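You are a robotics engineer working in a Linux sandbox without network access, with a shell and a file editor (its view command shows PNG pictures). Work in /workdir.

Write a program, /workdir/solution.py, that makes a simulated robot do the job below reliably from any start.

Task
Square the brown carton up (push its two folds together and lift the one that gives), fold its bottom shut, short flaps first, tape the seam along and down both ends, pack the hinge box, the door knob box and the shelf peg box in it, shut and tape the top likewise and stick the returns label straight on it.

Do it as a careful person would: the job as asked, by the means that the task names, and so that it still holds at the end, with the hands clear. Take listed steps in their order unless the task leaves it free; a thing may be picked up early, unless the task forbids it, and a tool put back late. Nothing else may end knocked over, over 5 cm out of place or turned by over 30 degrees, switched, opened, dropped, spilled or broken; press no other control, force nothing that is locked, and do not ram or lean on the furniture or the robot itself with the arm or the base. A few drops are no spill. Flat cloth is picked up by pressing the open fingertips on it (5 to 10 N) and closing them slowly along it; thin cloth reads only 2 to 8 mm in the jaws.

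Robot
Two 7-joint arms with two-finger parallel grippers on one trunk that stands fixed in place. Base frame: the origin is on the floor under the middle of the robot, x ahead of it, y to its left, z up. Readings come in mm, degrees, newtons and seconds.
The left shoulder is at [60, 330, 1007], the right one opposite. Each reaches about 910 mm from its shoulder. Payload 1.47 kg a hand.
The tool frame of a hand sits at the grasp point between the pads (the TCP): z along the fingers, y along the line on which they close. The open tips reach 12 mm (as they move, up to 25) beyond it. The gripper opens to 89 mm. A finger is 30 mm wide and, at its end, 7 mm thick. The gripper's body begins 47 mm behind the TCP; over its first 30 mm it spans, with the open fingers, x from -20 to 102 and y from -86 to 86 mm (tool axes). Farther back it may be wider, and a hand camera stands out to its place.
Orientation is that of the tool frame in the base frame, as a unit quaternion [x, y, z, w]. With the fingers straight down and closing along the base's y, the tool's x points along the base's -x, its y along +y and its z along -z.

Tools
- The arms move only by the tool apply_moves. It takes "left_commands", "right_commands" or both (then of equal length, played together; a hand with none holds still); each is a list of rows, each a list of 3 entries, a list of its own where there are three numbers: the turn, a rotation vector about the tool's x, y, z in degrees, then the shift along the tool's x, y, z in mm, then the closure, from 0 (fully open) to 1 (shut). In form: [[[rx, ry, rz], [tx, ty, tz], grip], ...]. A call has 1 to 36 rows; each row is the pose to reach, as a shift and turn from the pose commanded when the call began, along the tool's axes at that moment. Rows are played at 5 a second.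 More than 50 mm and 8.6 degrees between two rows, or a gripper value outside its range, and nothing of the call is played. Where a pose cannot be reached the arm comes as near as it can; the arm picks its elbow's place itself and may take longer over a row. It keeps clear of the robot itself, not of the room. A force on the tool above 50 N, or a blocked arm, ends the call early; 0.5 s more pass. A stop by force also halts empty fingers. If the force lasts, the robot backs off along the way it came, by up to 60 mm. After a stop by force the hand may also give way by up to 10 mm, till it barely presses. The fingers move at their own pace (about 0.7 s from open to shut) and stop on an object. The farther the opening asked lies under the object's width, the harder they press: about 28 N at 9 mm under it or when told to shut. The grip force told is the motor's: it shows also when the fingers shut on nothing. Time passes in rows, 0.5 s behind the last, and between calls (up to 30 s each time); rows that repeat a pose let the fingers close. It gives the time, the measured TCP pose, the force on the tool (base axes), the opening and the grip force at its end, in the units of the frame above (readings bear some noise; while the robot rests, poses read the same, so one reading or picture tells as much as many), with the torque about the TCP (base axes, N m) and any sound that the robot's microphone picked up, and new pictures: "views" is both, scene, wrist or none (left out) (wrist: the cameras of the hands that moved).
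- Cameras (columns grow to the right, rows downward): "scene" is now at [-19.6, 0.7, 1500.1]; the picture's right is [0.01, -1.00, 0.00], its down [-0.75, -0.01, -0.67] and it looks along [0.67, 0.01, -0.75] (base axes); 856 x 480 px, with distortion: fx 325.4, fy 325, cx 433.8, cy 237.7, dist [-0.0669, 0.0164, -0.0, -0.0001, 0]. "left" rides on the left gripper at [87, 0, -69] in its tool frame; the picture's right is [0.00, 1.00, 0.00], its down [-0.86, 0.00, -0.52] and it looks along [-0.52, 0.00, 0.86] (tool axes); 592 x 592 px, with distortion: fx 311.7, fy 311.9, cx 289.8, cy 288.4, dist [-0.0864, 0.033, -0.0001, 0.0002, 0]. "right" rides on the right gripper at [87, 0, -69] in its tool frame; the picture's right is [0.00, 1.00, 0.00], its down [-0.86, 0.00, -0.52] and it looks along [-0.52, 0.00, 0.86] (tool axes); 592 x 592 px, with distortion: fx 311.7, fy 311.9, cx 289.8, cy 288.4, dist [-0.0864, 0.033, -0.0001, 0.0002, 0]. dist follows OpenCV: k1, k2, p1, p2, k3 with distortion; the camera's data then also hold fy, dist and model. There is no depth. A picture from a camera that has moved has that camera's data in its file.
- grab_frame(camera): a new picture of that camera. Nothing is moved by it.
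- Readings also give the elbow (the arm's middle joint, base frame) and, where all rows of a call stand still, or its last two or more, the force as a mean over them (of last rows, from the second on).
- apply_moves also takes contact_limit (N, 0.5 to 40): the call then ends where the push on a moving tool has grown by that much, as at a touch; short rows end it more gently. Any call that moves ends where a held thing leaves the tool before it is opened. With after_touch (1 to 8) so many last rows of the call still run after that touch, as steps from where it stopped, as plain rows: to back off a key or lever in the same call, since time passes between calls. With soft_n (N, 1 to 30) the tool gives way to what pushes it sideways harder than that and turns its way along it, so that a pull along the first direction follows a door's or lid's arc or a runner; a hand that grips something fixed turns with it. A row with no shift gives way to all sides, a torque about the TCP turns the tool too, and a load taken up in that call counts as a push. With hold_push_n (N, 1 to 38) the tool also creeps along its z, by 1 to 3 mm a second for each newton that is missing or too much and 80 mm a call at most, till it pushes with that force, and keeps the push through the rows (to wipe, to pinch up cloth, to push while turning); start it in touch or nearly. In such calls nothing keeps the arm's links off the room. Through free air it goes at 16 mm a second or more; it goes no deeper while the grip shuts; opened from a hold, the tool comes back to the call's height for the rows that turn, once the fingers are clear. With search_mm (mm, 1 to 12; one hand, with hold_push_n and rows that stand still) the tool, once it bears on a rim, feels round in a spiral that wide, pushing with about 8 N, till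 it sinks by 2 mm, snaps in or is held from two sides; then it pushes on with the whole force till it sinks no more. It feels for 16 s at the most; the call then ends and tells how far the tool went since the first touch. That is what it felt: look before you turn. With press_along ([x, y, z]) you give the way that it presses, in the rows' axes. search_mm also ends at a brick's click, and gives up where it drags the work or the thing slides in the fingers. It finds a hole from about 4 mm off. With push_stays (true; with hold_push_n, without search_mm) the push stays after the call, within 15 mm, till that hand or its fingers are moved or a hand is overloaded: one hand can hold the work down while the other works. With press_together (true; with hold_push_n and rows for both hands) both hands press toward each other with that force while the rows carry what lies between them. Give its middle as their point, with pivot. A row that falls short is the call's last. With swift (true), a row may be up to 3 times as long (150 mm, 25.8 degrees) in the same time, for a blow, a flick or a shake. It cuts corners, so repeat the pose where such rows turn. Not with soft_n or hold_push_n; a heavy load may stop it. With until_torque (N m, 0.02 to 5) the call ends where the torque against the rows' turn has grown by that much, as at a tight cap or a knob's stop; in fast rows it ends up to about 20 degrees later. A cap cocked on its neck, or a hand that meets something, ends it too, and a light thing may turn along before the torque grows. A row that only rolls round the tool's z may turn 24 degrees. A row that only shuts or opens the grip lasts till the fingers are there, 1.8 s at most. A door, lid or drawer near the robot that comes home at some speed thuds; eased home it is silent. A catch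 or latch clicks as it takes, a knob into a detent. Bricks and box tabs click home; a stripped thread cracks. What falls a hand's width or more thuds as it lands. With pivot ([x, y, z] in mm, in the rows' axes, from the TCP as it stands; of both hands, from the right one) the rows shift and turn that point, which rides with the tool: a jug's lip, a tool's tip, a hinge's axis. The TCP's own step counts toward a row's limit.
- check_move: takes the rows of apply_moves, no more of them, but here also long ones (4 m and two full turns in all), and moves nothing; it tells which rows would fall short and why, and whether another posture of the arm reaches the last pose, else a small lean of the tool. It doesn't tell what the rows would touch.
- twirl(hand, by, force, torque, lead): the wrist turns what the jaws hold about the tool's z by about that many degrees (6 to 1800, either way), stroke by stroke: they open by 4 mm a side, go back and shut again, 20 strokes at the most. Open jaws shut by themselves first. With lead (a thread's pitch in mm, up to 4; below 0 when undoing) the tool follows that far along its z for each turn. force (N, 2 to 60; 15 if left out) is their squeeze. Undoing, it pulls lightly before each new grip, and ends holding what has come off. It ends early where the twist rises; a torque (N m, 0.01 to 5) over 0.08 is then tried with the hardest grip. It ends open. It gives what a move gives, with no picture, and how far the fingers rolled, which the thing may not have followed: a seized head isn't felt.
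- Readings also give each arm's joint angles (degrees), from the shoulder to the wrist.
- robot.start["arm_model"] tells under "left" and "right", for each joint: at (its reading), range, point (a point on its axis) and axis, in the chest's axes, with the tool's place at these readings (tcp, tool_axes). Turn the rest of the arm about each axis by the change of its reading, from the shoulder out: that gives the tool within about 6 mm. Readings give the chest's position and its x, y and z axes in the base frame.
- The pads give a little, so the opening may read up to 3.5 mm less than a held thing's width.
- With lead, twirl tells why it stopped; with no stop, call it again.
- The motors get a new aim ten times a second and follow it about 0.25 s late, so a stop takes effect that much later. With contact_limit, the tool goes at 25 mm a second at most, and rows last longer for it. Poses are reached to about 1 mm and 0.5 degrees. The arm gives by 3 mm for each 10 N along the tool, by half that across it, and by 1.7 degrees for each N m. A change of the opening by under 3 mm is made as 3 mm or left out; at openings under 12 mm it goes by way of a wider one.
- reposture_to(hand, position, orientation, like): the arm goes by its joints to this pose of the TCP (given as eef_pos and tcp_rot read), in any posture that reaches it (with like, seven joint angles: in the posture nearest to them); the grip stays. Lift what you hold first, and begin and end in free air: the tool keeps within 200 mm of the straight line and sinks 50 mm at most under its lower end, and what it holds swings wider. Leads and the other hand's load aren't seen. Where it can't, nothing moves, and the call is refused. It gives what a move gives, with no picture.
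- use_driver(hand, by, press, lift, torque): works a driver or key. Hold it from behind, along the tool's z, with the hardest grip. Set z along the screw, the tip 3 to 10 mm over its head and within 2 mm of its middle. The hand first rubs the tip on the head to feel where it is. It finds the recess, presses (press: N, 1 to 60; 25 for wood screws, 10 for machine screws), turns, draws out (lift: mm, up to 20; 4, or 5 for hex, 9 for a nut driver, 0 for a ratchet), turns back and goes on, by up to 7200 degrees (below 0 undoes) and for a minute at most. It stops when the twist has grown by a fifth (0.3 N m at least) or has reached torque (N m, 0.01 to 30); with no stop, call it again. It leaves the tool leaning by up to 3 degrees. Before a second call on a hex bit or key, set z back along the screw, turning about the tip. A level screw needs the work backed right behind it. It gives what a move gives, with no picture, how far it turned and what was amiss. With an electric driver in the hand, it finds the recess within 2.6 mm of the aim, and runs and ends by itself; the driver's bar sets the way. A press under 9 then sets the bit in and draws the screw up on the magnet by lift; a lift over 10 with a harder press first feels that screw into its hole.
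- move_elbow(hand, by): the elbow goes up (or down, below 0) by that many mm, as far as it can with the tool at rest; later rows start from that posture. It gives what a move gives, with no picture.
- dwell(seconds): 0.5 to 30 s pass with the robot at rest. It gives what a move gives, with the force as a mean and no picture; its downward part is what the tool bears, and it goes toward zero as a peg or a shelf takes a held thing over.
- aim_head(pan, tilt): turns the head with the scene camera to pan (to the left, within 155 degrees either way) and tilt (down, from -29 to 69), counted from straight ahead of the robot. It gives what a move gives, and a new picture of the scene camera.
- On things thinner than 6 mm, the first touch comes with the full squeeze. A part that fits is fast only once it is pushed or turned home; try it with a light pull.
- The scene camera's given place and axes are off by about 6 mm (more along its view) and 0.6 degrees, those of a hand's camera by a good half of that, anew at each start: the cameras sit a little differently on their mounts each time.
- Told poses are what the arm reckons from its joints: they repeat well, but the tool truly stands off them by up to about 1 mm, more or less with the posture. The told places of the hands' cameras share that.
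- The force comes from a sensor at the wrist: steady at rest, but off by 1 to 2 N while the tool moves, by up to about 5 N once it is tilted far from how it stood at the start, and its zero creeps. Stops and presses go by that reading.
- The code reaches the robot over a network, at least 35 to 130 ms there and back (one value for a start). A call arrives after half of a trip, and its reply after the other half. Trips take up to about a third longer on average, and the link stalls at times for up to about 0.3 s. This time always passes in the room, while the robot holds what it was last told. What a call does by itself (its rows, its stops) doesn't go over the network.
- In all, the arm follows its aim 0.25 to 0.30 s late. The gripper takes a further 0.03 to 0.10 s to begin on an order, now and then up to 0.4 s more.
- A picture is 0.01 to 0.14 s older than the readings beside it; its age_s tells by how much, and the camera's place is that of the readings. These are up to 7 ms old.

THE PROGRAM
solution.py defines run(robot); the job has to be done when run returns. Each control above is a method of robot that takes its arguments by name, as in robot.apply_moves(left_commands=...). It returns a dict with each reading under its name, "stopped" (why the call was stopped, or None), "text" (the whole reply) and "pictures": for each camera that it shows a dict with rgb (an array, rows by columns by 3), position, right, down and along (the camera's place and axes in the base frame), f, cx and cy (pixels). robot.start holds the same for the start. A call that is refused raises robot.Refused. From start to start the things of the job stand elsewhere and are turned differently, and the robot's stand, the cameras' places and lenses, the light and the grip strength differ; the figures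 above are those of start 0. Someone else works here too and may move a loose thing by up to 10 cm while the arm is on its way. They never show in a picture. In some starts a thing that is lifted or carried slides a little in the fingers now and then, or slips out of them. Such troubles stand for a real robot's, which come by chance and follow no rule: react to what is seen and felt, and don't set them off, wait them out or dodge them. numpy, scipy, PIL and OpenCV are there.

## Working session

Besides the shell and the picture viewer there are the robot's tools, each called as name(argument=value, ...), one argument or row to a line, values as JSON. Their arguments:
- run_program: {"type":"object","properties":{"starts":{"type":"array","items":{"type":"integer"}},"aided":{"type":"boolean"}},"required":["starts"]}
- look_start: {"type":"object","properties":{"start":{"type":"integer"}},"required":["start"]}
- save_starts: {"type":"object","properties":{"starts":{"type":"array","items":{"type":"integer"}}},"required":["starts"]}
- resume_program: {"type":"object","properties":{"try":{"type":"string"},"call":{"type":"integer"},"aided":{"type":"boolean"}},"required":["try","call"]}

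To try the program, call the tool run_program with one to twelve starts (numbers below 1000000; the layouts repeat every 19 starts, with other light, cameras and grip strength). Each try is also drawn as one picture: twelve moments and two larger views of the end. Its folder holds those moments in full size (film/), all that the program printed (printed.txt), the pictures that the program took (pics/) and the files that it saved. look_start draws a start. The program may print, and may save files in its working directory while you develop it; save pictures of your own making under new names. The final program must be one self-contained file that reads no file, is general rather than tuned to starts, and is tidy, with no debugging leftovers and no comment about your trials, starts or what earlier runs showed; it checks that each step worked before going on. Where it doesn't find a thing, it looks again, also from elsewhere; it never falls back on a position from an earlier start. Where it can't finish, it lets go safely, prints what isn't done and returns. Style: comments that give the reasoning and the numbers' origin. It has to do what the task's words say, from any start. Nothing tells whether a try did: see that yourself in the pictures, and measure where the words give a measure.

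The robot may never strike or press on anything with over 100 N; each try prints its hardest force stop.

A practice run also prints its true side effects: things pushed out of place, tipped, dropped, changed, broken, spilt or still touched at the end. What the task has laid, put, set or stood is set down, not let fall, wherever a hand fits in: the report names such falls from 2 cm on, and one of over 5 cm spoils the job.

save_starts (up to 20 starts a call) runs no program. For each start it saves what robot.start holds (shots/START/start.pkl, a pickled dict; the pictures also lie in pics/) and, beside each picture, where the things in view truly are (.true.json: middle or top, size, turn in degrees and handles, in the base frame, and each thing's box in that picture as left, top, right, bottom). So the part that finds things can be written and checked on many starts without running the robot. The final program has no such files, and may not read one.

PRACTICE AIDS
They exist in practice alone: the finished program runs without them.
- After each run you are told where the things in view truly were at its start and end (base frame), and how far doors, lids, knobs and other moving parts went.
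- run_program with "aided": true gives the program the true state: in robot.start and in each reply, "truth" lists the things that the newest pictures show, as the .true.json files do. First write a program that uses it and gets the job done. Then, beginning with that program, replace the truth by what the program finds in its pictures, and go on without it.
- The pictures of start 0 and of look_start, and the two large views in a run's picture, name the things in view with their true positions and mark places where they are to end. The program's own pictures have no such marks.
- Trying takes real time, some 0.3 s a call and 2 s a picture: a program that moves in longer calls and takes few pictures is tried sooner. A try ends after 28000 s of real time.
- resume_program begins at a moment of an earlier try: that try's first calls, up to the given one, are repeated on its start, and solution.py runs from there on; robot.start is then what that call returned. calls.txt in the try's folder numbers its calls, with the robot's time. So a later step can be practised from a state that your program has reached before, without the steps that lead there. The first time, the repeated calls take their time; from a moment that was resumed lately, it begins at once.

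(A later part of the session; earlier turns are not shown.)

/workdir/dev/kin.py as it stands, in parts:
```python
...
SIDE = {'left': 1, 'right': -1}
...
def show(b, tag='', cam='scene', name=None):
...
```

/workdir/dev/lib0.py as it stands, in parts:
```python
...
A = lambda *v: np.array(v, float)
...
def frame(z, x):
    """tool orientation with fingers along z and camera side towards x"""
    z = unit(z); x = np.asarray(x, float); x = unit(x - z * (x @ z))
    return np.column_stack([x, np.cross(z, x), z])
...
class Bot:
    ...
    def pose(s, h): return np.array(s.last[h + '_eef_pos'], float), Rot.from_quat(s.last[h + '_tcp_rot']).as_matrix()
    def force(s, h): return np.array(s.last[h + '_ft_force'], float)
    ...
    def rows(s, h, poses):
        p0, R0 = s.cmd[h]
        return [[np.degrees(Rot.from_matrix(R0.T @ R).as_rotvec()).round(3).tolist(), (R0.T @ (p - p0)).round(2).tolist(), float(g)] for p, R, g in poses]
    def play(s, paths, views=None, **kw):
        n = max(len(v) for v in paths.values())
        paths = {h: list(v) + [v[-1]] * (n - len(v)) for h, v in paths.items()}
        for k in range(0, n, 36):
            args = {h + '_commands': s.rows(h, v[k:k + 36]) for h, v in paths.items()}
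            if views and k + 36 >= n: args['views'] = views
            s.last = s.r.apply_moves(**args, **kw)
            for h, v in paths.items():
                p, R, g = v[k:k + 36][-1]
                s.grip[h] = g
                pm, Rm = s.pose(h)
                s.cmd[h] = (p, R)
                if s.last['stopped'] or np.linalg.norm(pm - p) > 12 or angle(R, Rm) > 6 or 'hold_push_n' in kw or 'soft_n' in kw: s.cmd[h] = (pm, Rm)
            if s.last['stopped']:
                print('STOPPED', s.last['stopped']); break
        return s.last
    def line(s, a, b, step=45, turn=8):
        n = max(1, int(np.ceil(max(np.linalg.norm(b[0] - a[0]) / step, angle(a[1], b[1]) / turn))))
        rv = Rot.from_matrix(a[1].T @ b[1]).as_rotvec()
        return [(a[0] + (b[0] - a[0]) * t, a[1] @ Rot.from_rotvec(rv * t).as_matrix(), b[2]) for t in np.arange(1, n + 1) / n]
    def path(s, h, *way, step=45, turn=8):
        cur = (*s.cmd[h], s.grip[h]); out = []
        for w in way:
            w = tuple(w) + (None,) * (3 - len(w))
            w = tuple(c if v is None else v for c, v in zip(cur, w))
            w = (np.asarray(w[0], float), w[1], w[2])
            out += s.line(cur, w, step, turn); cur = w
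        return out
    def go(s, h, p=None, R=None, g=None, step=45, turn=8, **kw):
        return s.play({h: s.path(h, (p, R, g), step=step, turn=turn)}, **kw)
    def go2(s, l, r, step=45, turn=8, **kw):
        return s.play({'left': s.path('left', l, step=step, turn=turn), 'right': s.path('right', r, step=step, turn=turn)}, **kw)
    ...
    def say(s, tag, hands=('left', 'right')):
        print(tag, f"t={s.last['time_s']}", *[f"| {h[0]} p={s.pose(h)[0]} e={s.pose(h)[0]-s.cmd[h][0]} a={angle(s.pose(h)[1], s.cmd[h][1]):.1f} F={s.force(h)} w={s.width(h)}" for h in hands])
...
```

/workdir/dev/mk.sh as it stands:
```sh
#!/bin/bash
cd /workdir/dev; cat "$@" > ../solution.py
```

View /workdir/v/a.png

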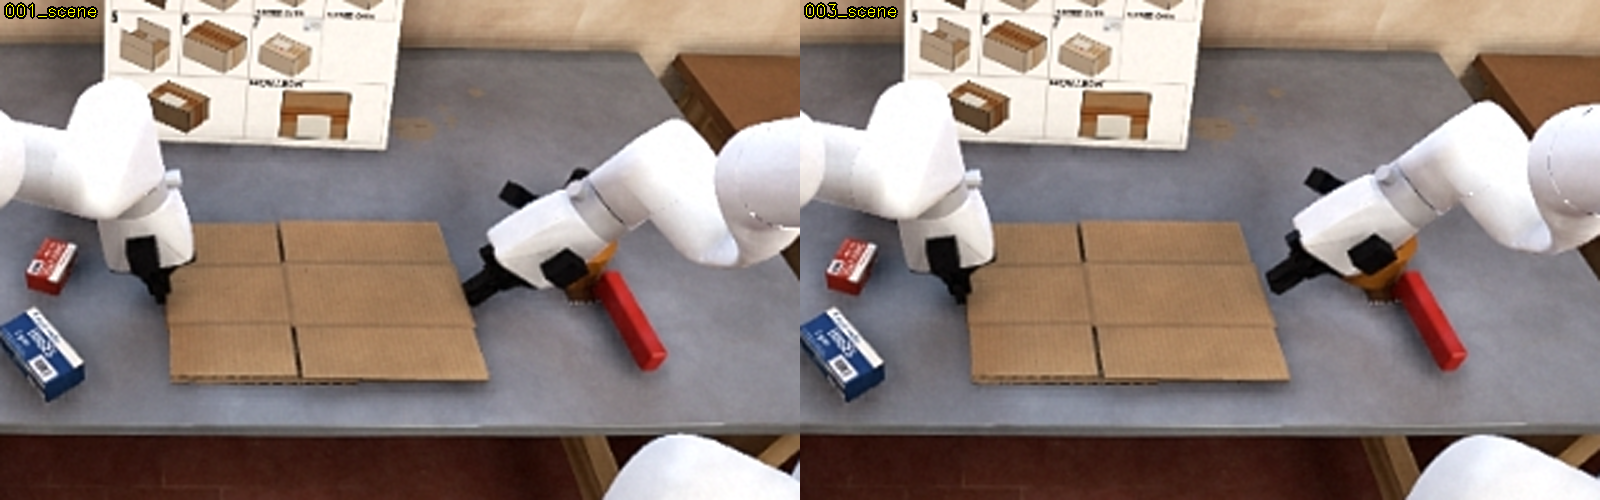

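```bash
cd /workdir/dev && cat > e3.py <<'EOF'
def tip(p, R, L=25.5): return np.asarray(p, float) - L * R[:, 2]
def run(robot):
    b = Bot(robot)
    b.go2((A(500, 100, 1000), None, 1), (A(550, -400, 1000), None, 1))
    RR = frame(A(0, np.sin(.2), -np.cos(.2)), A(1, 0, 0))
    RL = frame(A(0, -np.sin(.1), -np.cos(.1)), A(1, 0, 0))
    b.repost('right', A(600, -450, 900), RR); b.repost('left', A(600, -20, 900), RL)
    print(b.q('left'), b.q('right'))
    b.go2((tip(A(629, -30, 780), RL),), (tip(A(629, -430, 780), RR),))
    b.go2((tip(A(629, -30, 722.5), RL),), (tip(A(629, -430, 723), RR),), step=15); b.say('down')
    b.go('left', tip(A(629, -37, 722.5), RL), step=3); b.say('left in')
    b.go('right', tip(A(629, -400, 723), RR), step=3, contact_limit=4); b.say('right in'); show(b)
    pa = (RR.T @ A(0, 1, 0)).tolist()
    b.play({'right': b.path('right', (None,)) * 5}, hold_push_n=6, press_along=pa); b.say('press'); print(b.last['text'])
    for k in range(3):
        b.go('right', b.cmd['right'][0] + A(0, 0, 15), step=2, hold_push_n=6, press_along=pa); b.say('lift'); show(b)
EOF
./mk.sh lib0.py kin.py e3.py
```

```text
(no output)
```

run_program(
  starts=[0],
  aided=true,
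)

```text
start 0: the program ran to its end; ended at 27 s after 15 calls; force stops 0; side effects: returns right is still touched; returns left is still touched; picture: runs/008_start0/film.png
truly, at the start (base frame, mm): brown carton middle [629.0, -155.0, 722.0], turned -90.0 degrees; hinge box middle [530.0, 106.0, 738.0], turned -142.0 degrees; brown carton inside top [584.0, -155.0, 798.0], turned -90.0 degrees; door knob box middle [532.0, 223.0, 739.0], turned 119.0 degrees; shelf peg box middle [667.0, 103.0, 735.0], turned 161.0 degrees; returns label middle [791.0, 58.0, 795.0], turned -121.0 degrees; brown carton back bottom flap middle [539.0, -305.0, 731.0], turned to 0.0 degrees (shut 90.0, open 0.0); brown carton front bottom flap middle [540.0, -155.0, 722.0], turned to 0.0 degrees (shut 90.0, open 0.0); brown carton left bottom flap middle [544.0, -120.0, 728.0], turned to 0.0 degrees (shut 90.0, open 0.0); brown carton back wall middle [628.0, -305.0, 731.0], turned to 178.0 degrees (shut 90.0, open 0.0); brown carton left wall middle [629.0, -120.0, 728.0], turned to 2.0 degrees (shut 90.0, open 0.0)
truly, at the end (base frame, mm): brown carton middle [630.0, -146.0, 735.0], turned -90.0 degrees; hinge box middle [530.0, 106.0, 738.0], turned -142.0 degrees; brown carton inside top [585.0, -137.0, 811.0], turned -90.0 degrees; door knob box middle [532.0, 223.0, 739.0], turned 119.0 degrees; shelf peg box middle [667.0, 103.0, 735.0], turned 161.0 degrees; returns label middle [791.0, 58.0, 795.0], turned -121.0 degrees; brown carton left wall middle [630.0, -111.0, 737.0], turned to 2.1 degrees (shut 90.0, open 0.0); brown carton right wall middle [629.0, -330.0, 760.0], turned to 2.1 degrees (shut 90.0, open 0.0); brown carton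 left top flap middle [715.0, -111.0, 737.0], turned to 0.0 degrees (shut 90.0, open 0.0); brown carton left bottom flap middle [545.0, -110.0, 737.0], turned to 0.0 degrees (shut 90.0, open 0.0); brown carton back wall middle [629.0, -294.0, 762.0], turned to 177.9 degrees (shut 90.0, open 0.0); brown carton right top flap middle [714.0, -330.0, 760.0], turned to -0.0 degrees (shut 90.0, open 0.0); brown carton front top flap middle [718.0, -147.0, 735.0], turned to 0.0 degrees (shut 90.0, open 0.0); brown carton front bottom flap middle [541.0, -146.0, 735.0], turned to 0.0 degrees (shut 90.0, open 0.0); brown carton back top flap middle [718.0, -294.0, 762.0], turned to 0.0 degrees (shut 90.0, open 0.0); brown carton back bottom flap middle [540.0, -293.0, 762.0], turned to 0.0 degrees (shut 90.0, open 0.0)
truly, parts that move: brown carton back bottom flap turns from 90 (shut) to 0 (open) degrees: 0 at the start, 0 to 0 on the way, 0 at the end; brown carton front bottom flap turns from 90 (shut) to 0 (open) degrees: 0 at the start, 0 to 0 on the way, 0 at the end; brown carton left bottom flap turns from 90 (shut) to 0 (open) degrees: 0 at the start, 0 to 0 on the way, 0 at the end; brown carton back wall turns from 90 (shut) to 0 (open) degrees: 178 at the start, 177.9 to 178 on the way, 177.9 at the end; brown carton left wall turns from 90 (shut) to 0 (open) degrees: 2 at the start, 2 to 2.1 on the way, 2.1 at the end; brown carton back top flap turns from 90 (shut) to 0 (open) degrees: 0 at the start, 0 to 0 on the way, 0 at the end; brown carton front top flap turns from 90 (shut) to 0 (open) degrees: 0 at the start, 0 to 0 on the way, 0 at the end; brown carton left top flap turns from 90 (shut) to 0 (open) degrees: 0 at the start, 0 to 0 on the way, 0 at the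 end
nded pose now lies on the row's line, as far along as the tool got
right in t=18.1 | l p=[629.6 -32.  747.9] e=[0.6 2.5 0. ] a=0.2 F=[-0.1  1.8  0.3] w=0.0 | r p=[ 628.9 -421.2  748.6] e=[0. 0. 0.] a=0.0 F=[ 0.  -0.9  0. ] w=0.0
 [1] carton [629.0, -151.0, 722.0] yaw -90.0 tilt 0; left wall=2.0; left t=0.0; left b=0.0; back wall=178.0; gun [662.0, -556.0, 749.0] 10.0 0; front t=0.0; front b=0.0; back t=0.0; back b=0.0
press t=19.9 | l p=[629.7 -30.8 747.9] e=[0.7 3.7 0. ] a=0.2 F=[-0.5  3.4  1. ] w=0.0 | r p=[ 628.7 -419.2  748.4] e=[0. 0. 0.] a=0.0 F=[ 0.2 -4.3 -0.1] w=0.0
time_s: 19.9
left_eef_pos: [629.7, -30.8, 747.9]
left_tcp_rot: [0.999, -0.001, -0.001, 0.049]
left_ft_force: [-0.5, 3.4, 1.0]
left_mean force: [-0.41, 2.85, 0.87]
left_moment: [0.05, -0.04, -0.01]
left_width: 0.0
left_grasp_force: 22.3
left_joint angles: [17.0, 56.1, 20.9, 73.3, -15.9, 50.8, 38.4]
left_elbow: [313.0, 233.0, 1130.0]
right_eef_pos: [628.7, -419.2, 748.4]
right_tcp_rot: [0.995, 0.0, 0.0, -0.099]
right_ft_force: [0.2, -4.3, -0.1]
right_mean force: [0.07, -3.58, 0.36]
right_moment: [-0.05, 0.02, -0.02]
right_width: 0.0
right_grasp_force: 22.9
right_joint angles: [-28.3, 40.7, 18.5, 99.7, -1.5, 43.9, -12.7]
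right_elbow: [269.0, -424.1, 1197.0]
right joints allow a turn about the tool's z of: [210.0, -190.0]
chest position: [-0.1, -0.1, 1007.0]
chest axes: [[1.0, 0.0, 0.0], [0.0, 1.0, 0.0], [0.0, 0.0, 1.0]]
head pan, tilt: [0.5, 48.3]
lift t=22.2 | l p=[630.3 -29.3 747.8] e=[ 1.3  5.2 -0.1] a=0.3 F=[-0.8  5.1  1.4] w=0.0 | r p=[ 628.6 -416.9  762.6] e=[0. 0. 0.] a=0.0 F=[ 0.4 -5.6 -0.2] w=0.0
 [2] carton [629.0, -147.0, 726.0] yaw -90.0 tilt 2; left wall=2.0; left t=0.0; left b=0.0; back wall=178.0; gun [662.0, -556.0, 749.0] 10.0 0; front t=0.0; front b=0.0; back t=0.0; back b=0.0
lift t=24.6 | l p=[630.4 -28.9 747.7] e=[ 1.4  5.6 -0.2] a=0.4 F=[-1.   5.6  1.6] w=0.0 | r p=[ 628.8 -415.5  777.5] e=[0. 0. 0.] a=0.0 F=[ 0.4 -5.9 -0.1] w=0.0
 [3] carton [629.0, -147.0, 730.0] yaw -90.0 tilt 5; left wall=2.0; left t=0.0; left b=0.0; back wall=178.0; gun [662.0, -556.0, 749.0] 10.0 0; front t=0.0; front b=0.0; back t=0.0; back b=0.0
lift t=26.9 | l p=[630.5 -28.8 747.7] e=[ 1.5  5.7 -0.2] a=0.4 F=[-1.   5.6  1.7] w=0.0 | r p=[ 629.4 -413.9  793.1] e=[0. 0. 0.] a=0.0 F=[ 0.  -5.2  0.3] w=0.0
 [4] carton [630.0, -146.0, 735.0] yaw -90.0 tilt 7; left wall=2.1; left t=0.0; left b=0.0; back wall=177.9; front t=0.0; front b=0.0; back t=0.0; back b=0.0; gun [662.0, -556.0, 749.0] 10.0 0
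```

```bash
cd /workdir/dev && cat ../runs/008_start0/calls.txt | tail -5; cat > e3.py <<'EOF'
def run(robot):
    b = Bot(robot)
    for k in range(10):
        b.go('right', b.cmd['right'][0] + A(0, 4, 0), step=1); b.say('push'); show(b)
        if abs(b.force('right')[1]) > 35: break
EOF
./mk.sh lib0.py kin.py e3.py
```

```text
11 22.3 s grab_frame
12 24.6 s apply_moves
13 24.7 s grab_frame
14 26.9 s apply_moves
15 27.1 s grab_frame
```

resume_program(
  try="008_start0",
  call=14,
  aided=true,
)

```text
start 0: the program ran to its end; ended at 43 s after 20 calls; force stops 0; side effects: returns right is still touched; returns back is still touched; returns left is still touched; picture: runs/009_start0/film.png
truly, at the start (base frame, mm): brown carton middle [629.0, -155.0, 722.0], turned -90.0 degrees; hinge box middle [530.0, 106.0, 738.0], turned -142.0 degrees; brown carton inside top [584.0, -155.0, 798.0], turned -90.0 degrees; door knob box middle [532.0, 223.0, 739.0], turned 119.0 degrees; shelf peg box middle [667.0, 103.0, 735.0], turned 161.0 degrees; returns label middle [791.0, 58.0, 795.0], turned -121.0 degrees; brown carton back bottom flap middle [539.0, -305.0, 731.0], turned to 0.0 degrees (shut 90.0, open 0.0); brown carton front bottom flap middle [540.0, -155.0, 722.0], turned to 0.0 degrees (shut 90.0, open 0.0); brown carton left bottom flap middle [544.0, -120.0, 728.0], turned to 0.0 degrees (shut 90.0, open 0.0); brown carton back wall middle [628.0, -305.0, 731.0], turned to 178.0 degrees (shut 90.0, open 0.0); brown carton left wall middle [629.0, -120.0, 728.0], turned to 2.0 degrees (shut 90.0, open 0.0)
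truly, at the end (base frame, mm): brown carton middle [633.0, -129.0, 736.0], turned -91.0 degrees; hinge box middle [530.0, 106.0, 738.0], turned -142.0 degrees; brown carton inside top [589.0, -119.0, 812.0], turned -91.0 degrees; door knob box middle [532.0, 223.0, 739.0], turned 119.0 degrees; shelf peg box middle [667.0, 103.0, 735.0], turned 161.0 degrees; returns label middle [791.0, 58.0, 795.0], turned -121.0 degrees; brown carton left wall middle [634.0, -94.0, 738.0], turned to 2.2 degrees (shut 90.0, open 0.0); brown carton right wall middle [630.0, -313.0, 762.0], turned to 2.2 degrees (shut 90.0, open 0.0); brown carton left top flap middle [719.0, -95.0, 738.0], turned to 0.0 degrees (shut 90.0, open 0.0); brown carton left bottom flap middle [549.0, -92.0, 738.0], turned to 0.0 degrees (shut 90.0, open 0.0); brown carton back wall middle [631.0, -277.0, 764.0], turned to 177.9 degrees (shut 90.0, open 0.0); brown carton right top flap middle [715.0, -314.0, 762.0], turned to -0.0 degrees (shut 90.0, open 0.0); brown carton front top flap middle [722.0, -131.0, 736.0], turned to -0.0 degrees (shut 90.0, open 0.0); brown carton front bottom flap middle [545.0, -128.0, 736.0], turned to 0.0 degrees (shut 90.0, open 0.0); brown carton back top flap middle [719.0, -279.0, 764.0], turned to 0.0 degrees (shut 90.0, open 0.0); brown carton back bottom flap middle [542.0, -275.0, 764.0], turned to 0.0 degrees (shut 90.0, open 0.0)
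truly, parts that move: brown carton back bottom flap turns from 90 (shut) to 0 (open) degrees: 0 at the start, 0 to 0 on the way, 0 at the end; brown carton front bottom flap turns from 90 (shut) to 0 (open) degrees: 0 at the start, 0 to 0 on the way, 0 at the end; brown carton left bottom flap turns from 90 (shut) to 0 (open) degrees: 0 at the start, 0 to 0 on the way, 0 at the end; brown carton back wall turns from 90 (shut) to 0 (open) degrees: 178 at the start, 177.9 to 178 on the way, 177.9 at the end; brown carton left wall turns from 90 (shut) to 0 (open) degrees: 2 at the start, 2 to 2.2 on the way, 2.2 at the end; brown carton back top flap turns from 90 (shut) to 0 (open) degrees: 0 at the start, 0 to 0 on the way, 0 at the end; brown carton front top flap turns from 90 (shut) to 0 (open) degrees: 0 at the start, 0 to 0 on the way, -0 at the end; brown carton left top flap turns from 90 (shut) to 0 (open) degrees: 0 at the start, 0 to 0 on the way, 0 at the end
[1.9 5.2 0.2] a=0.5 F=[-1.2 11.8  3.1] w=0.0 | r p=[ 629.4 -406.8  794.4] e=[ 0.  -8.8  1.3] a=0.9 F=[  0.3 -14.2   1.6] w=0.0
 [4] carton [631.0, -140.0, 735.0] yaw -91.0 tilt 7; left wall=2.1; left t=0.0; left b=0.0; back wall=177.9; front t=-0.0; front b=0.0; back t=0.0; back b=0.0; gun [662.0, -556.0, 749.0] 10.0 0
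push t=34.7 | l p=[632.8 -22.1 747.6] e=[ 2.3  6.7 -0.1] a=0.7 F=[-1.  13.7  3.5] w=0.0 | r p=[ 628.8 -404.8  795.4] e=[ -0.6 -10.8   2.3] a=1.1 F=[  0.2 -16.    2.1] w=0.0
 [5] carton [631.0, -138.0, 736.0] yaw -91.0 tilt 7; left wall=2.1; left t=0.0; left b=0.0; back wall=177.9; front t=-0.0; front b=0.0; back t=0.0; back b=0.0; gun [662.0, -556.0, 749.0] 10.0 0
push t=36.3 | l p=[633.8 -20.6 747.7] e=[3.3 8.2 0. ] a=0.8 F=[-1.  15.2  4. ] w=0.0 | r p=[ 629.9 -402.9  795.8] e=[0. 0. 0.] a=0.0 F=[  0.  -18.3   2.4] w=0.0
 [6] carton [632.0, -136.0, 736.0] yaw -91.0 tilt 7; left wall=2.1; left t=0.0; left b=0.0; back wall=177.9; front t=-0.0; front b=0.0; back t=0.0; back b=0.0; gun [662.0, -556.0, 749.0] 10.0 0
push t=37.9 | l p=[634.  -19.1 747.6] e=[ 3.5  9.7 -0.1] a=1.0 F=[-1.  17.3  4.2] w=0.0 | r p=[ 629.3 -401.   795.3] e=[-0.6 -2.1 -0.5] a=0.2 F=[  0.2 -20.6   2.6] w=0.0
 [7] carton [632.0, -135.0, 736.0] yaw -91.0 tilt 7; left wall=2.1; left t=0.0; left b=0.0; back wall=177.9; front t=-0.0; front b=0.0; back t=0.0; back b=0.0; gun [662.0, -556.0, 749.0] 10.0 0
push t=39.5 | l p=[634.6 -17.5 747.7] e=[ 4.1 11.3  0. ] a=1.1 F=[-1.1 19.2  4.7] w=0.0 | r p=[ 629.2 -399.4  796.1] e=[-0.7 -4.5  0.3] a=0.3 F=[  0.  -22.5   3. ] w=0.0
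 [8] carton [633.0, -133.0, 736.0] yaw -91.0 tilt 7; left wall=2.1; left t=0.0; left b=0.0; back wall=177.9; front t=-0.0; front b=0.0; back t=0.0; back b=0.0; gun [662.0, -556.0, 749.0] 10.0 0
push t=41.1 | l p=[635.2 -16.1 747.6] e=[ 4.7 12.7 -0.1] a=1.3 F=[-1.3 21.   4.8] w=0.0 | r p=[ 629.6 -397.3  796.5] e=[-0.3 -6.4  0.7] a=0.6 F=[  0.1 -24.6   3.2] w=0.0
 [9] carton [633.0, -131.0, 736.0] yaw -91.0 tilt 7; left wall=2.2; left t=0.0; left b=0.0; back wall=177.9; front t=-0.0; front b=0.0; back t=0.0; back b=0.0; gun [662.0, -556.0, 749.0] 10.0 0
push t=42.6 | l p=[635.8 -14.5 747.5] e=[ 5.3 14.3 -0.2] a=1.4 F=[-1.4 22.5  4.9] w=0.0 | r p=[ 629.  -395.6  796.2] e=[-0.9 -8.7  0.4] a=0.7 F=[  0.2 -26.7   3.5] w=0.0
 [10] carton [633.0, -129.0, 736.0] yaw -91.0 tilt 7; left wall=2.2; left t=0.0; left b=0.0; back wall=177.9; front t=-0.0; front b=0.0; back t=0.0; back b=0.0; gun [662.0, -556.0, 749.0] 10.0 0
```

```bash
cd /workdir/dev && cat >> kin.py <<'EOF'
def tip(p, R, L=25.5): return np.asarray(p, float) - L * R[:, 2]
def lean(deg_y, x=A(1, 0, 0)):
    t = np.radians(deg_y); return frame(A(0, np.sin(t), -np.cos(t)), x)
EOF
cat > e3.py <<'EOF'
def run(robot):
    b = Bot(robot)
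    b.go2((A(500, 100, 1000), None, 1), (A(550, -400, 1000), None, 1))
    RR = lean(8); RL = lean(-7)
    b.repost('right', A(600, -450, 900), RR); b.repost('left', A(600, -20, 900), RL)
    b.go2((tip(A(629, -30, 780), RL),), (tip(A(629, -430, 780), RR),))
    b.go2((tip(A(629, -30, 730), RL),), (tip(A(629, -430, 730), RR),), step=15); b.say('down')
    z = {}
    for h in SIDE:
        b.go(h, b.cmd[h][0] - A(0, 0, 15), step=1.5, contact_limit=2); b.say('table'); z[h] = b.pose(h)[0][2]
        b.go(h, b.cmd[h][0] + A(0, 0, 0.5 if h == 'left' else 8.5))
    b.go('left', b.cmd['left'][0] + A(0, -7, 0), step=3); b.say('left in')
    b.go('right', b.cmd['right'][0] + A(0, 30, 0), step=3, contact_limit=3); b.say('right in'); show(b)
    for k in range(12):
        b.go2((b.cmd['left'][0] + A(0, -2, 0),), (b.cmd['right'][0] + A(0, 2, 0),), step=1); b.say('push'); show(b)
        if abs(b.force('right')[1]) > 30: break
EOF
./mk.sh lib0.py kin.py e3.py
```

```text
(no output)
```

run_program(
  starts=[0],
  aided=true,
)

```text
start 0: the program ran to its end; ended at 37 s after 36 calls; force stops 0; side effects: returns is still touched; returns back is still touched; returns left is still touched; picture: runs/010_start0/film.png
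truly, at the start (base frame, mm): brown carton middle [629.0, -155.0, 722.0], turned -90.0 degrees; hinge box middle [530.0, 106.0, 738.0], turned -142.0 degrees; brown carton inside top [584.0, -155.0, 798.0], turned -90.0 degrees; door knob box middle [532.0, 223.0, 739.0], turned 119.0 degrees; shelf peg box middle [667.0, 103.0, 735.0], turned 161.0 degrees; returns label middle [791.0, 58.0, 795.0], turned -121.0 degrees; brown carton back bottom flap middle [539.0, -305.0, 731.0], turned to 0.0 degrees (shut 90.0, open 0.0); brown carton front bottom flap middle [540.0, -155.0, 722.0], turned to 0.0 degrees (shut 90.0, open 0.0); brown carton left bottom flap middle [544.0, -120.0, 728.0], turned to 0.0 degrees (shut 90.0, open 0.0); brown carton back wall middle [628.0, -305.0, 731.0], turned to 178.0 degrees (shut 90.0, open 0.0); brown carton left wall middle [629.0, -120.0, 728.0], turned to 2.0 degrees (shut 90.0, open 0.0)
truly, at the end (base frame, mm): brown carton middle [634.0, -154.0, 722.0], turned -91.0 degrees; hinge box middle [530.0, 106.0, 738.0], turned -142.0 degrees; brown carton inside top [589.0, -153.0, 798.0], turned -91.0 degrees; door knob box middle [532.0, 223.0, 739.0], turned 119.0 degrees; shelf peg box middle [667.0, 103.0, 735.0], turned 161.0 degrees; returns label middle [791.0, 58.0, 795.0], turned -121.0 degrees; brown carton left wall middle [634.0, -119.0, 729.0], turned to 2.6 degrees (shut 90.0, open 0.0); brown carton right wall middle [629.0, -339.0, 725.0], turned to 2.6 degrees (shut 90.0, open 0.0); brown carton back wall middle [630.0, -304.0, 732.0], turned to 177.4 degrees (shut 90.0, open 0.0); brown carton left top flap middle [719.0, -121.0, 729.0], turned to 0.0 degrees (shut 90.0, open 0.0); brown carton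 left bottom flap middle [549.0, -117.0, 729.0], turned to 0.0 degrees (shut 90.0, open 0.0); brown carton right top flap middle [714.0, -341.0, 725.0], turned to -0.0 degrees (shut 90.0, open 0.0); red tape gun middle [662.0, -556.0, 749.0], turned 10.0 degrees; brown carton back bottom flap middle [541.0, -302.0, 732.0], turned to 0.0 degrees (shut 90.0, open 0.0); brown carton back top flap middle [719.0, -306.0, 732.0], turned to 0.0 degrees (shut 90.0, open 0.0); brown carton front top flap middle [722.0, -156.0, 722.0], turned to 0.0 degrees (shut 90.0, open 0.0)
truly, parts that move: brown carton back bottom flap turns from 90 (shut) to 0 (open) degrees: 0 at the start, 0 to 0 on the way, 0 at the end; brown carton front bottom flap turns from 90 (shut) to 0 (open) degrees: 0 at the start, 0 to 0 on the way, 0 at the end; brown carton left bottom flap turns from 90 (shut) to 0 (open) degrees: 0 at the start, 0 to 0 on the way, 0 at the end; brown carton back wall turns from 90 (shut) to 0 (open) degrees: 178 at the start, 177.4 to 178 on the way, 177.4 at the end; brown carton left wall turns from 90 (shut) to 0 (open) degrees: 2 at the start, 2 to 2.6 on the way, 2.6 at the end; brown carton back top flap turns from 90 (shut) to 0 (open) degrees: 0 at the start, 0 to 0 on the way, 0 at the end; brown carton front top flap turns from 90 (shut) to 0 (open) degrees: 0 at the start, 0 to 0 on the way, 0 at the end; brown carton left top flap turns from 90 (shut) to 0 (open) degrees: 0 at the start, 0 to 0 on the way, 0 at the end
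3.3 -35.  745.4] e=[ 3.7 11.1  0.4] a=0.9 F=[-2.  12.3  3.8] w=0.0 | r p=[ 628.6 -420.4  754.9] e=[ -0.1 -11.    0.7] a=1.2 F=[  0.2 -12.9   0.2] w=0.0
 [7] carton [631.0, -153.0, 722.0] yaw -91.0 tilt 0; left wall=2.0; left t=0.0; back wall=178.0; left b=0.0; gun [662.0, -556.0, 749.0] 10.0 0; front t=0.0; back b=0.0; back t=0.0; front b=0.0
push t=31.1 | l p=[633.4 -35.3 745.5] e=[0. 0. 0.] a=0.0 F=[-2.4 15.   4.3] w=0.0 | r p=[ 628.4 -420.3  755.2] e=[0. 0. 0.] a=0.0 F=[  0.1 -14.    0.1] w=0.0
 [8] carton [631.0, -153.0, 722.0] yaw -91.0 tilt 0; left wall=2.0; left t=0.0; back wall=178.0; left b=0.0; gun [662.0, -556.0, 749.0] 10.0 0; front t=0.0; back b=0.0; back t=0.0; front b=0.0
push t=32.3 | l p=[634.8 -36.  745.8] e=[1.4 1.3 0.3] a=0.1 F=[-2.3 17.9  5. ] w=0.0 | r p=[ 628.3 -420.5  755.8] e=[-0.1 -2.2  0.6] a=0.3 F=[  0.1 -16.6   0. ] w=0.0
 [9] carton [632.0, -153.0, 722.0] yaw -91.0 tilt 0; left wall=2.0; left t=0.0; back wall=178.0; left b=0.0; gun [662.0, -556.0, 749.0] 10.0 0; back b=0.0; front t=0.0; back t=0.0; front b=0.0
push t=33.5 | l p=[635.2 -36.3 745.9] e=[1.8 3.  0.4] a=0.3 F=[-2.4 19.8  5.7] w=0.0 | r p=[ 628.6 -420.3  755.8] e=[ 0.2 -4.   0.6] a=0.4 F=[  0.1 -18.3   0.3] w=0.0
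 [10] carton [633.0, -154.0, 722.0] yaw -91.0 tilt 0; left wall=2.1; left t=0.0; back wall=177.9; left b=0.0; gun [662.0, -556.0, 749.0] 10.0 0; back b=0.0; front t=0.0; back t=0.0; front b=0.0
push t=34.7 | l p=[635.9 -36.8 745.8] e=[2.5 4.5 0.3] a=0.4 F=[-1.9 21.4  5.9] w=0.0 | r p=[ 628.6 -420.2  756. ] e=[ 0.2 -5.9  0.8] a=0.6 F=[ -0.1 -21.1   0.3] w=0.0
 [11] carton [633.0, -154.0, 722.0] yaw -91.0 tilt 0; left wall=2.1; back wall=177.9; left t=0.0; left b=0.0; gun [662.0, -556.0, 749.0] 10.0 0; back b=0.0; back t=0.0; front t=0.0; front b=0.0
push t=35.9 | l p=[636.8 -37.2 745.9] e=[3.4 6.1 0.4] a=0.8 F=[-2.9 24.1  6.3] w=0.0 | r p=[ 628.  -420.3  755.8] e=[-0.4 -8.   0.6] a=0.8 F=[  0.1 -22.4   0.3] w=0.0
 [12] carton [633.0, -154.0, 722.0] yaw -91.0 tilt 0; left wall=2.1; back wall=177.9; left t=0.0; left b=0.0; gun [662.0, -556.0, 749.0] 10.0 0; back b=0.0; front t=0.0; back t=0.0; front b=0.0
push t=37.0 | l p=[636.9 -37.4 746. ] e=[3.5 7.9 0.5] a=0.8 F=[-2.9 25.4  6.7] w=0.0 | r p=[ 628.2 -420.1  756.3] e=[-0.2 -9.8  1.1] a=1.0 F=[ -0.1 -24.    0.6] w=0.0
 [13] carton [634.0, -154.0, 722.0] yaw -91.0 tilt 0; left wall=2.6; back wall=177.4; left t=0.0; left b=0.0; gun [662.0, -556.0, 749.0] 10.0 0; back b=0.0; back t=0.0; front t=0.0; front b=0.0
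```

```bash
cd /workdir; cat $(ls -d runs/* | tail -1)/printed.txt | cut -c1-200
```

```text
down t=13.1 | l p=[629.1 -27.3 755.5] e=[ 0.1 -0.4  0.2] a=0.3 F=[-0.8 -0.6  0.4] w=0.0 | r p=[ 628.8 -434.1  754.8] e=[-0.2 -0.6 -0.5] a=0.1 F=[0.1 0.  0.3] w=0.0
STOPPED stopped in row 9 (left hand): the force on the tool changed by as much as was asked; the commanded pose now lies on the row's line, as far along as the tool got
table t=15.5 | l p=[629.6 -27.1 744.5] e=[0. 0. 0.] a=0.0 F=[-0.2 -0.2  0.7] w=0.0 | r p=[ 628.9 -434.   755. ] e=[-0.1 -0.5 -0.3] a=0.1 F=[ 0.1 -0.1  0.2] w=0.0
STOPPED stopped in row 8 (right hand): the force on the tool changed by as much as was asked; the commanded pose now lies on the row's line, as far along as the tool got
table t=18.6 | l p=[629.5 -27.  744.5] e=[-0.1  0.1 -0.5] a=0.0 F=[-0.5  0.3  0.7] w=0.0 | r p=[ 629.3 -434.1  745.9] e=[0. 0. 0.] a=0.0 F=[0.4 0.3 0.7] w=0.0
left in t=20.7 | l p=[629.1 -34.5 744.6] e=[-0.5 -0.4 -0.4] a=0.0 F=[-0.5 -0.3 -0.2] w=0.0 | r p=[ 629.1 -433.9  754. ] e=[-0.2  0.2 -0.4] a=0.0 F=[ 0.1  0.1 -0.1] w=0.0
STOPPED stopped in row 7 (right hand): the force on the tool changed by as much as was asked; the commanded pose now lies on the row's line, as far along as the tool got
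right in t=22.7 | l p=[629.9 -33.  745.3] e=[0.3 1.1 0.3] a=0.0 F=[-0.4  0.1  0.5] w=0.0 | r p=[ 628.7 -421.4  754.2] e=[0. 0. 0.] a=0.0 F=[0.3 0.  0.3] w=0.0
 [1] carton [629.0, -152.0, 722.0] yaw -90.0 tilt 0; left wall=2.0; left t=0.0; left b=0.0; back wall=178.0; gun [662.0, -556.0, 749.0] 10.0 0; front t=0.0; back b=0.0; back t=0.0; front b=0.0
push t=23.9 | l p=[630.4 -33.5 745.4] e=[0.8 2.6 0.4] a=0.3 F=[-0.8  2.3  0.9] w=0.0 | r p=[ 628.6 -421.1  754.3] e=[-0.1 -1.7  0.1] a=0.2 F=[ 0.3 -2.6  0. ] w=0.0
 [2] carton [629.0, -152.0, 722.0] yaw -90.0 tilt 0; left wall=2.0; left t=0.0; left b=0.0; back wall=178.0; gun [662.0, -556.0, 749.0] 10.0 0; front t=0.0; back b=0.0; back t=0.0; front b=0.0
push t=25.1 | l p=[631.4 -34.1 745.3] e=[1.8 4.  0.3] a=0.3 F=[-0.8  5.1  1.3] w=0.0 | r p=[ 628.4 -421.1  754.5] e=[-0.3 -3.7  0.3] a=0.4 F=[ 0.2 -4.8 -0.1] w=0.0
 [3] carton [630.0, -152.0, 722.0] yaw -90.0 tilt 0; left wall=2.0; left t=0.0; back wall=178.0; left b=0.0; right b=-0.0; gun [662.0, -556.0, 749.0] 10.0 0; front t=0.0; back b=0.0; back t=0.0; front
push t=26.3 | l p=[631.6 -34.4 745.4] e=[2.  5.7 0.4] a=0.4 F=[-1.   6.3  1.4] w=0.0 | r p=[ 628.6 -421.   754.3] e=[-0.1 -5.6  0.1] a=0.6 F=[ 0.2 -6.6  0.6] w=0.0
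 [4] carton [630.0, -152.0, 722.0] yaw -90.0 tilt 0; left wall=2.0; left t=0.0; back wall=178.0; left b=0.0; right b=-0.0; gun [662.0, -556.0, 749.0] 10.0 0; front t=0.0; back b=0.0; back t=0.0; front
push t=27.5 | l p=[632.4 -34.4 745.5] e=[2.8 7.7 0.5] a=0.6 F=[-0.9  8.2  2. ] w=0.0 | r p=[ 628.6 -420.9  754.7] e=[-0.1 -7.5  0.5] a=0.8 F=[ 0.4 -8.9  0. ] w=0.0
 [5] carton [631.0, -153.0, 722.0] yaw -91.0 tilt 0; left wall=2.0; left t=0.0; back wall=178.0; left b=0.0; gun [662.0, -556.0, 749.0] 10.0 0; front t=0.0; back b=0.0; back t=0.0; front b=0.0
push t=28.7 | l p=[632.6 -34.7 745.6] e=[3.  9.4 0.6] a=0.8 F=[-1.4 11.1  3.2] w=0.0 | r p=[ 628.5 -420.6  754.8] e=[-0.2 -9.2  0.6] a=0.9 F=[  0.3 -10.8   0. ] w=0.0
 [6] carton [631.0, -153.0, 722.0] yaw -91.0 tilt 0; left wall=2.0; left t=0.0; back wall=178.0; left b=0.0; right b=-0.0; gun [662.0, -556.0, 749.0] 10.0 0; front t=0.0; back b=0.0; back t=0.0; front
push t=29.9 | l p=[633.3 -35.  745.4] e=[ 3.7 11.1  0.4] a=0.9 F=[-2.  12.3  3.8] w=0.0 | r p=[ 628.6 -420.4  754.9] e=[ -0.1 -11.    0.7] a=1.2 F=[  0.2 -12.9   0.2] w=0.0
 [7] carton [631.0, -153.0, 722.0] yaw -91.0 tilt 0; left wall=2.0; left t=0.0; back wall=178.0; left b=0.0; gun [662.0, -556.0, 749.0] 10.0 0; front t=0.0; back b=0.0; back t=0.0; front b=0.0
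push t=31.1 | l p=[633.4 -35.3 745.5] e=[0. 0. 0.] a=0.0 F=[-2.4 15.   4.3] w=0.0 | r p=[ 628.4 -420.3  755.2] e=[0. 0. 0.] a=0.0 F=[  0.1 -14.    0.1] w=0.0
 [8] carton [631.0, -153.0, 722.0] yaw -91.0 tilt 0; left wall=2.0; left t=0.0; back wall=178.0; left b=0.0; gun [662.0, -556.0, 749.0] 10.0 0; front t=0.0; back b=0.0; back t=0.0; front b=0.0
push t=32.3 | l p=[634.8 -36.  745.8] e=[1.4 1.3 0.3] a=0.1 F=[-2.3 17.9  5. ] w=0.0 | r p=[ 628.3 -420.5  755.8] e=[-0.1 -2.2  0.6] a=0.3 F=[  0.1 -16.6   0. ] w=0.0
 [9] carton [632.0, -153.0, 722.0] yaw -91.0 tilt 0; left wall=2.0; left t=0.0; back wall=178.0; left b=0.0; gun [662.0, -556.0, 749.0] 10.0 0; back b=0.0; front t=0.0; back t=0.0; front b=0.0
push t=33.5 | l p=[635.2 -36.3 745.9] e=[1.8 3.  0.4] a=0.3 F=[-2.4 19.8  5.7] w=0.0 | r p=[ 628.6 -420.3  755.8] e=[ 0.2 -4.   0.6] a=0.4 F=[  0.1 -18.3   0.3] w=0.0
 [10] carton [633.0, -154.0, 722.0] yaw -91.0 tilt 0; left wall=2.1; left t=0.0; back wall=177.9; left b=0.0; gun [662.0, -556.0, 749.0] 10.0 0; back b=0.0; front t=0.0; back t=0.0; front b=0.0
push t=34.7 | l p=[635.9 -36.8 745.8] e=[2.5 4.5 0.3] a=0.4 F=[-1.9 21.4  5.9] w=0.0 | r p=[ 628.6 -420.2  756. ] e=[ 0.2 -5.9  0.8] a=0.6 F=[ -0.1 -21.1   0.3] w=0.0
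 [11] carton [633.0, -154.0, 722.0] yaw -91.0 tilt 0; left wall=2.1; back wall=177.9; left t=0.0; left b=0.0; gun [662.0, -556.0, 749.0] 10.0 0; back b=0.0; back t=0.0; front t=0.0; front b=0.0
push t=35.9 | l p=[636.8 -37.2 745.9] e=[3.4 6.1 0.4] a=0.8 F=[-2.9 24.1  6.3] w=0.0 | r p=[ 628.  -420.3  755.8] e=[-0.4 -8.   0.6] a=0.8 F=[  0.1 -22.4   0.3] w=0.0
 [12] carton [633.0, -154.0, 722.0] yaw -91.0 tilt 0; left wall=2.1; back wall=177.9; left t=0.0; left b=0.0; gun [662.0, -556.0, 749.0] 10.0 0; back b=0.0; front t=0.0; back t=0.0; front b=0.0
push t=37.0 | l p=[636.9 -37.4 746. ] e=[3.5 7.9 0.5] a=0.8 F=[-2.9 25.4  6.7] w=0.0 | r p=[ 628.2 -420.1  756.3] e=[-0.2 -9.8  1.1] a=1.0 F=[ -0.1 -24.    0.6] w=0.0
 [13] carton [634.0, -154.0, 722.0] yaw -91.0 tilt 0; left wall=2.6; back wall=177.4; left t=0.0; left b=0.0; gun [662.0, -556.0, 749.0] 10.0 0; back b=0.0; back t=0.0; front t=0.0; front b=0.0
```

```bash
cd /workdir/dev && sed -n 8,16p ../runs/010_start0/calls.txt; cat >> kin.py <<'EOF'
import sys
sys.stdout = open('log.txt', 'w', buffering=1)
EOF
sed -i "s/print('STOPPED', s.last\['stopped'\]); break/print('STOP', s.last['stopped'][:90]); break/" lib0.py
cat > L <<'EOF'
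#!/bin/bash
cd /workdir; d=$(ls -d runs/* | tail -1); echo $d; cat $d/log.txt | cut -c1-${1:-220}
EOF
chmod +x L
cat > e3.py <<'EOF'
def run(robot):
    b = Bot(robot)
    pl, pr = b.cmd['left'][0], b.cmd['right'][0]
    def pl_(l, r, step=1):
        ql = b.path('left', (pl + l,), step=step); qr = b.path('right', (pr + r,), step=step)
        n = max(len(ql), len(qr))
        ql = b.line((*b.cmd['left'], 1), (pl + l, b.cmd['left'][1], 1), np.linalg.norm(pl + l - b.cmd['left'][0]) / n + 1e-6)
        qr = b.line((*b.cmd['right'], 1), (pr + r, b.cmd['right'][1], 1), np.linalg.norm(pr + r - b.cmd['right'][0]) / n + 1e-6)
        for h, q in (('left', ql), ('right', qr)): pass
        b.last = robot.apply_moves(left_commands=b.rows('left', ql + [ql[-1]] * (n - len(ql))), right_commands=b.rows('right', qr + [qr[-1]] * (n - len(qr))))
        b.cmd['left'] = ql[-1][:2]; b.cmd['right'] = qr[-1][:2]
    pl_(A(0, -8, 0), A(0, 8, 0), 2); b.say('8')
    for d in (8, 11, 14, 17, 20, 23):
        pl_(A(0, -d, 0), A(0, d, 3)); b.say(f'push {d}'); show(b)
    for z, d in ((8, 23), (15, 20), (25, 12), (40, 6)):
        th = np.arcsin((z + 5) / 150)
        pl_(A(0, -d, 0), A(0, d + 150 * (1 - np.cos(th)), z), 2); b.say(f'lift {z}'); show(b)
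EOF
./mk.sh lib0.py kin.py e3.py
```

```text
8 18.6 s apply_moves
9 19.5 s apply_moves
10 20.7 s apply_moves
11 22.7 s apply_moves
12 22.8 s grab_frame
13 23.9 s apply_moves
14 24.1 s grab_frame
15 25.1 s apply_moves
16 25.2 s grab_frame
```

resume_program(
  try="010_start0",
  call=11,
  aided=true,
)

```text
start 0: the program ran to its end; ended at 40 s after 21 calls; force stops 0; side effects: returns is still touched; returns back is still touched; returns left is still touched; picture: runs/011_start0/film.png
truly, at the start (base frame, mm): brown carton middle [629.0, -155.0, 722.0], turned -90.0 degrees; hinge box middle [530.0, 106.0, 738.0], turned -142.0 degrees; brown carton inside top [584.0, -155.0, 798.0], turned -90.0 degrees; door knob box middle [532.0, 223.0, 739.0], turned 119.0 degrees; shelf peg box middle [667.0, 103.0, 735.0], turned 161.0 degrees; returns label middle [791.0, 58.0, 795.0], turned -121.0 degrees; brown carton back bottom flap middle [539.0, -305.0, 731.0], turned to 0.0 degrees (shut 90.0, open 0.0); brown carton front bottom flap middle [540.0, -155.0, 722.0], turned to 0.0 degrees (shut 90.0, open 0.0); brown carton left bottom flap middle [544.0, -120.0, 728.0], turned to 0.0 degrees (shut 90.0, open 0.0); brown carton back wall middle [628.0, -305.0, 731.0], turned to 178.0 degrees (shut 90.0, open 0.0); brown carton left wall middle [629.0, -120.0, 728.0], turned to 2.0 degrees (shut 90.0, open 0.0)
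truly, at the end (base frame, mm): brown carton middle [631.0, -152.0, 726.0], turned -91.0 degrees; hinge box middle [530.0, 106.0, 738.0], turned -142.0 degrees; brown carton inside top [587.0, -148.0, 802.0], turned -91.0 degrees; door knob box middle [532.0, 223.0, 739.0], turned 119.0 degrees; shelf peg box middle [667.0, 103.0, 735.0], turned 161.0 degrees; returns label middle [791.0, 58.0, 795.0], turned -121.0 degrees; brown carton left wall middle [632.0, -114.0, 744.0], turned to 12.4 degrees (shut 90.0, open 0.0); brown carton right wall middle [629.0, -335.0, 749.0], turned to 12.4 degrees (shut 90.0, open 0.0); brown carton left top flap middle [717.0, -115.0, 744.0], turned to 0.0 degrees (shut 90.0, open 0.0); brown carton left bottom flap middle [547.0, -113.0, 744.0], turned to 0.0 degrees (shut 90.0, open 0.0); brown carton back wall middle [629.0, -297.0, 767.0], turned to 167.6 degrees (shut 90.0, open 0.0); brown carton right bottom flap middle [544.0, -333.0, 749.0], turned to -0.0 degrees (shut 90.0, open 0.0); brown carton right top flap middle [714.0, -336.0, 749.0], turned to -0.0 degrees (shut 90.0, open 0.0); brown carton front top flap middle [720.0, -153.0, 726.0], turned to 0.0 degrees (shut 90.0, open 0.0); brown carton front bottom flap middle [543.0, -150.0, 726.0], turned to 0.0 degrees (shut 90.0, open 0.0); brown carton back bottom flap middle [541.0, -295.0, 767.0], turned to 0.0 degrees (shut 90.0, open 0.0)
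truly, parts that move: brown carton back bottom flap turns from 90 (shut) to 0 (open) degrees: 0 at the start, 0 to 0 on the way, 0 at the end; brown carton front bottom flap turns from 90 (shut) to 0 (open) degrees: 0 at the start, 0 to 0 on the way, 0 at the end; brown carton left bottom flap turns from 90 (shut) to 0 (open) degrees: 0 at the start, 0 to 0 on the way, 0 at the end; brown carton back wall turns from 90 (shut) to 0 (open) degrees: 178 at the start, 167.6 to 178 on the way, 167.6 at the end; brown carton left wall turns from 90 (shut) to 0 (open) degrees: 2 at the start, 2 to 12.4 on the way, 12.4 at the end; brown carton back top flap turns from 90 (shut) to 0 (open) degrees: 0 at the start, 0 to 0 on the way, 0 at the end; brown carton front top flap turns from 90 (shut) to 0 (open) degrees: 0 at the start, 0 to 0 on the way, 0 at the end; brown carton left top flap turns from 90 (shut) to 0 (open) degrees: 0 at the start, 0 to 0 on the way, 0 at the end
```

```bash
/workdir/dev/L 200 | sed 's/; left t.*//;s/w=0.0//g'
```

```text
runs/011_start0
8 t=24.1 | l p=[632.3 -34.9 745.4] e=[2.4 6.  0.3] a=0.6 F=[-1.4  8.6  2.1]  | r p=[ 628.8 -421.3  754.9] e=[-0.1 -7.9  0.4] a=0.7 F=[ 0.4 -8.5 -0.5] 
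push 8 t=25.4 | l p=[632.3 -34.9 745.5] e=[2.4 6.  0.4] a=0.6 F=[-1.4  8.6  2.3]  | r p=[ 628.7 -420.9  757.8] e=[-0.2 -7.5  0.3] a=0.8 F=[ 0.1 -8.4 -0.1] 
 [1] carton [631.0, -153.0, 723.0] yaw -91.0 tilt 0; left wall=2.0
push 11 t=26.9 | l p=[633.3 -35.2 745.4] e=[3.4 8.7 0.3] a=0.9 F=[-2.3 12.1  4.5]  | r p=[ 628.7 -420.5  758.2] e=[ -0.2 -10.1   0.7] a=1.1 F=[  0.4 -11.7  -0.2] 
 [2] carton [631.0, -153.0, 723.0] yaw -91.0 tilt 1; left wall=2.0
push 14 t=28.3 | l p=[634.2 -35.7 745.5] e=[ 4.3 11.2  0.4] a=1.2 F=[-2.4 15.9  5.6]  | r p=[ 629.2 -420.5  759. ] e=[  0.3 -13.1   1.5] a=1.3 F=[  0.1 -14.8   0.1] 
 [3] carton [632.0, -153.0, 723.0] yaw -91.0 tilt 1; left wall=2.1
push 17 t=29.7 | l p=[634.9 -36.2 745.4] e=[ 5.  13.7  0.3] a=1.4 F=[-3.4 19.2  6.7]  | r p=[ 629.  -420.3  759.2] e=[  0.1 -15.9   1.7] a=1.5 F=[  0.2 -17.9   0.3] 
 [4] carton [633.0, -154.0, 723.0] yaw -91.0 tilt 1; left wall=2.1
push 20 t=31.0 | l p=[635.9 -36.8 745.7] e=[ 6.  16.1  0.6] a=1.6 F=[-2.6 22.5  7.1]  | r p=[ 628.6 -420.4  758.6] e=[ -0.3 -19.    1.1] a=1.7 F=[  0.2 -20.1   0.4] 
 [5] carton [633.0, -154.0, 722.0] yaw -91.0 tilt 0; left wall=3.6
push 23 t=32.4 | l p=[636.4 -37.6 745.7] e=[ 6.5 18.3  0.6] a=1.9 F=[-3.1 25.   7.9]  | r p=[ 628.7 -420.2  759.5] e=[ -0.2 -21.8   2. ] a=2.1 F=[  0.  -23.2   0.9] 
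 [6] carton [633.0, -154.0, 722.0] yaw -91.0 tilt 0; left wall=3.8
lift 8 t=33.8 | l p=[636.7 -37.8 745.8] e=[ 6.8 18.1  0.7] a=2.0 F=[-2.8 24.9  7.8]  | r p=[ 628.5 -419.8  764.7] e=[ -0.4 -22.    2.2] a=2.2 F=[  0.3 -24.1   1.2] 
 [7] carton [634.0, -154.0, 722.0] yaw -91.0 tilt 0; left wall=5.8
lift 15 t=35.4 | l p=[636.7 -37.7 745.9] e=[ 6.8 15.2  0.8] a=1.5 F=[-0.5 20.7  5.9]  | r p=[ 628.5 -419.2  771.5] e=[ -0.4 -19.1   2. ] a=1.9 F=[ -0.6 -21.    1.5] 
 [8] carton [634.0, -154.0, 722.0] yaw -91.0 tilt 0; left wall=8.6
lift 25 t=37.4 | l p=[635.4 -36.  745.8] e=[5.5 8.9 0.7] a=1.1 F=[ 2.1 11.1  3. ]  | r p=[ 628.1 -417.7  780.5] e=[ -0.8 -11.3   1. ] a=1.1 F=[ -0.1 -11.9   0.9] 
 [9] carton [633.0, -153.0, 722.0] yaw -91.0 tilt 0; left wall=12.0
lift 40 t=39.8 | l p=[633.5 -34.  745.9] e=[3.6 4.9 0.8] a=0.6 F=[0.7 6.9 2.1]  | r p=[ 628.7 -415.   794.9] e=[-0.2 -6.5  0.4] a=0.6 F=[ 0.  -7.2  0.5] 
 [10] carton [631.0, -152.0, 726.0] yaw -91.0 tilt 2; left wall=12.4
```

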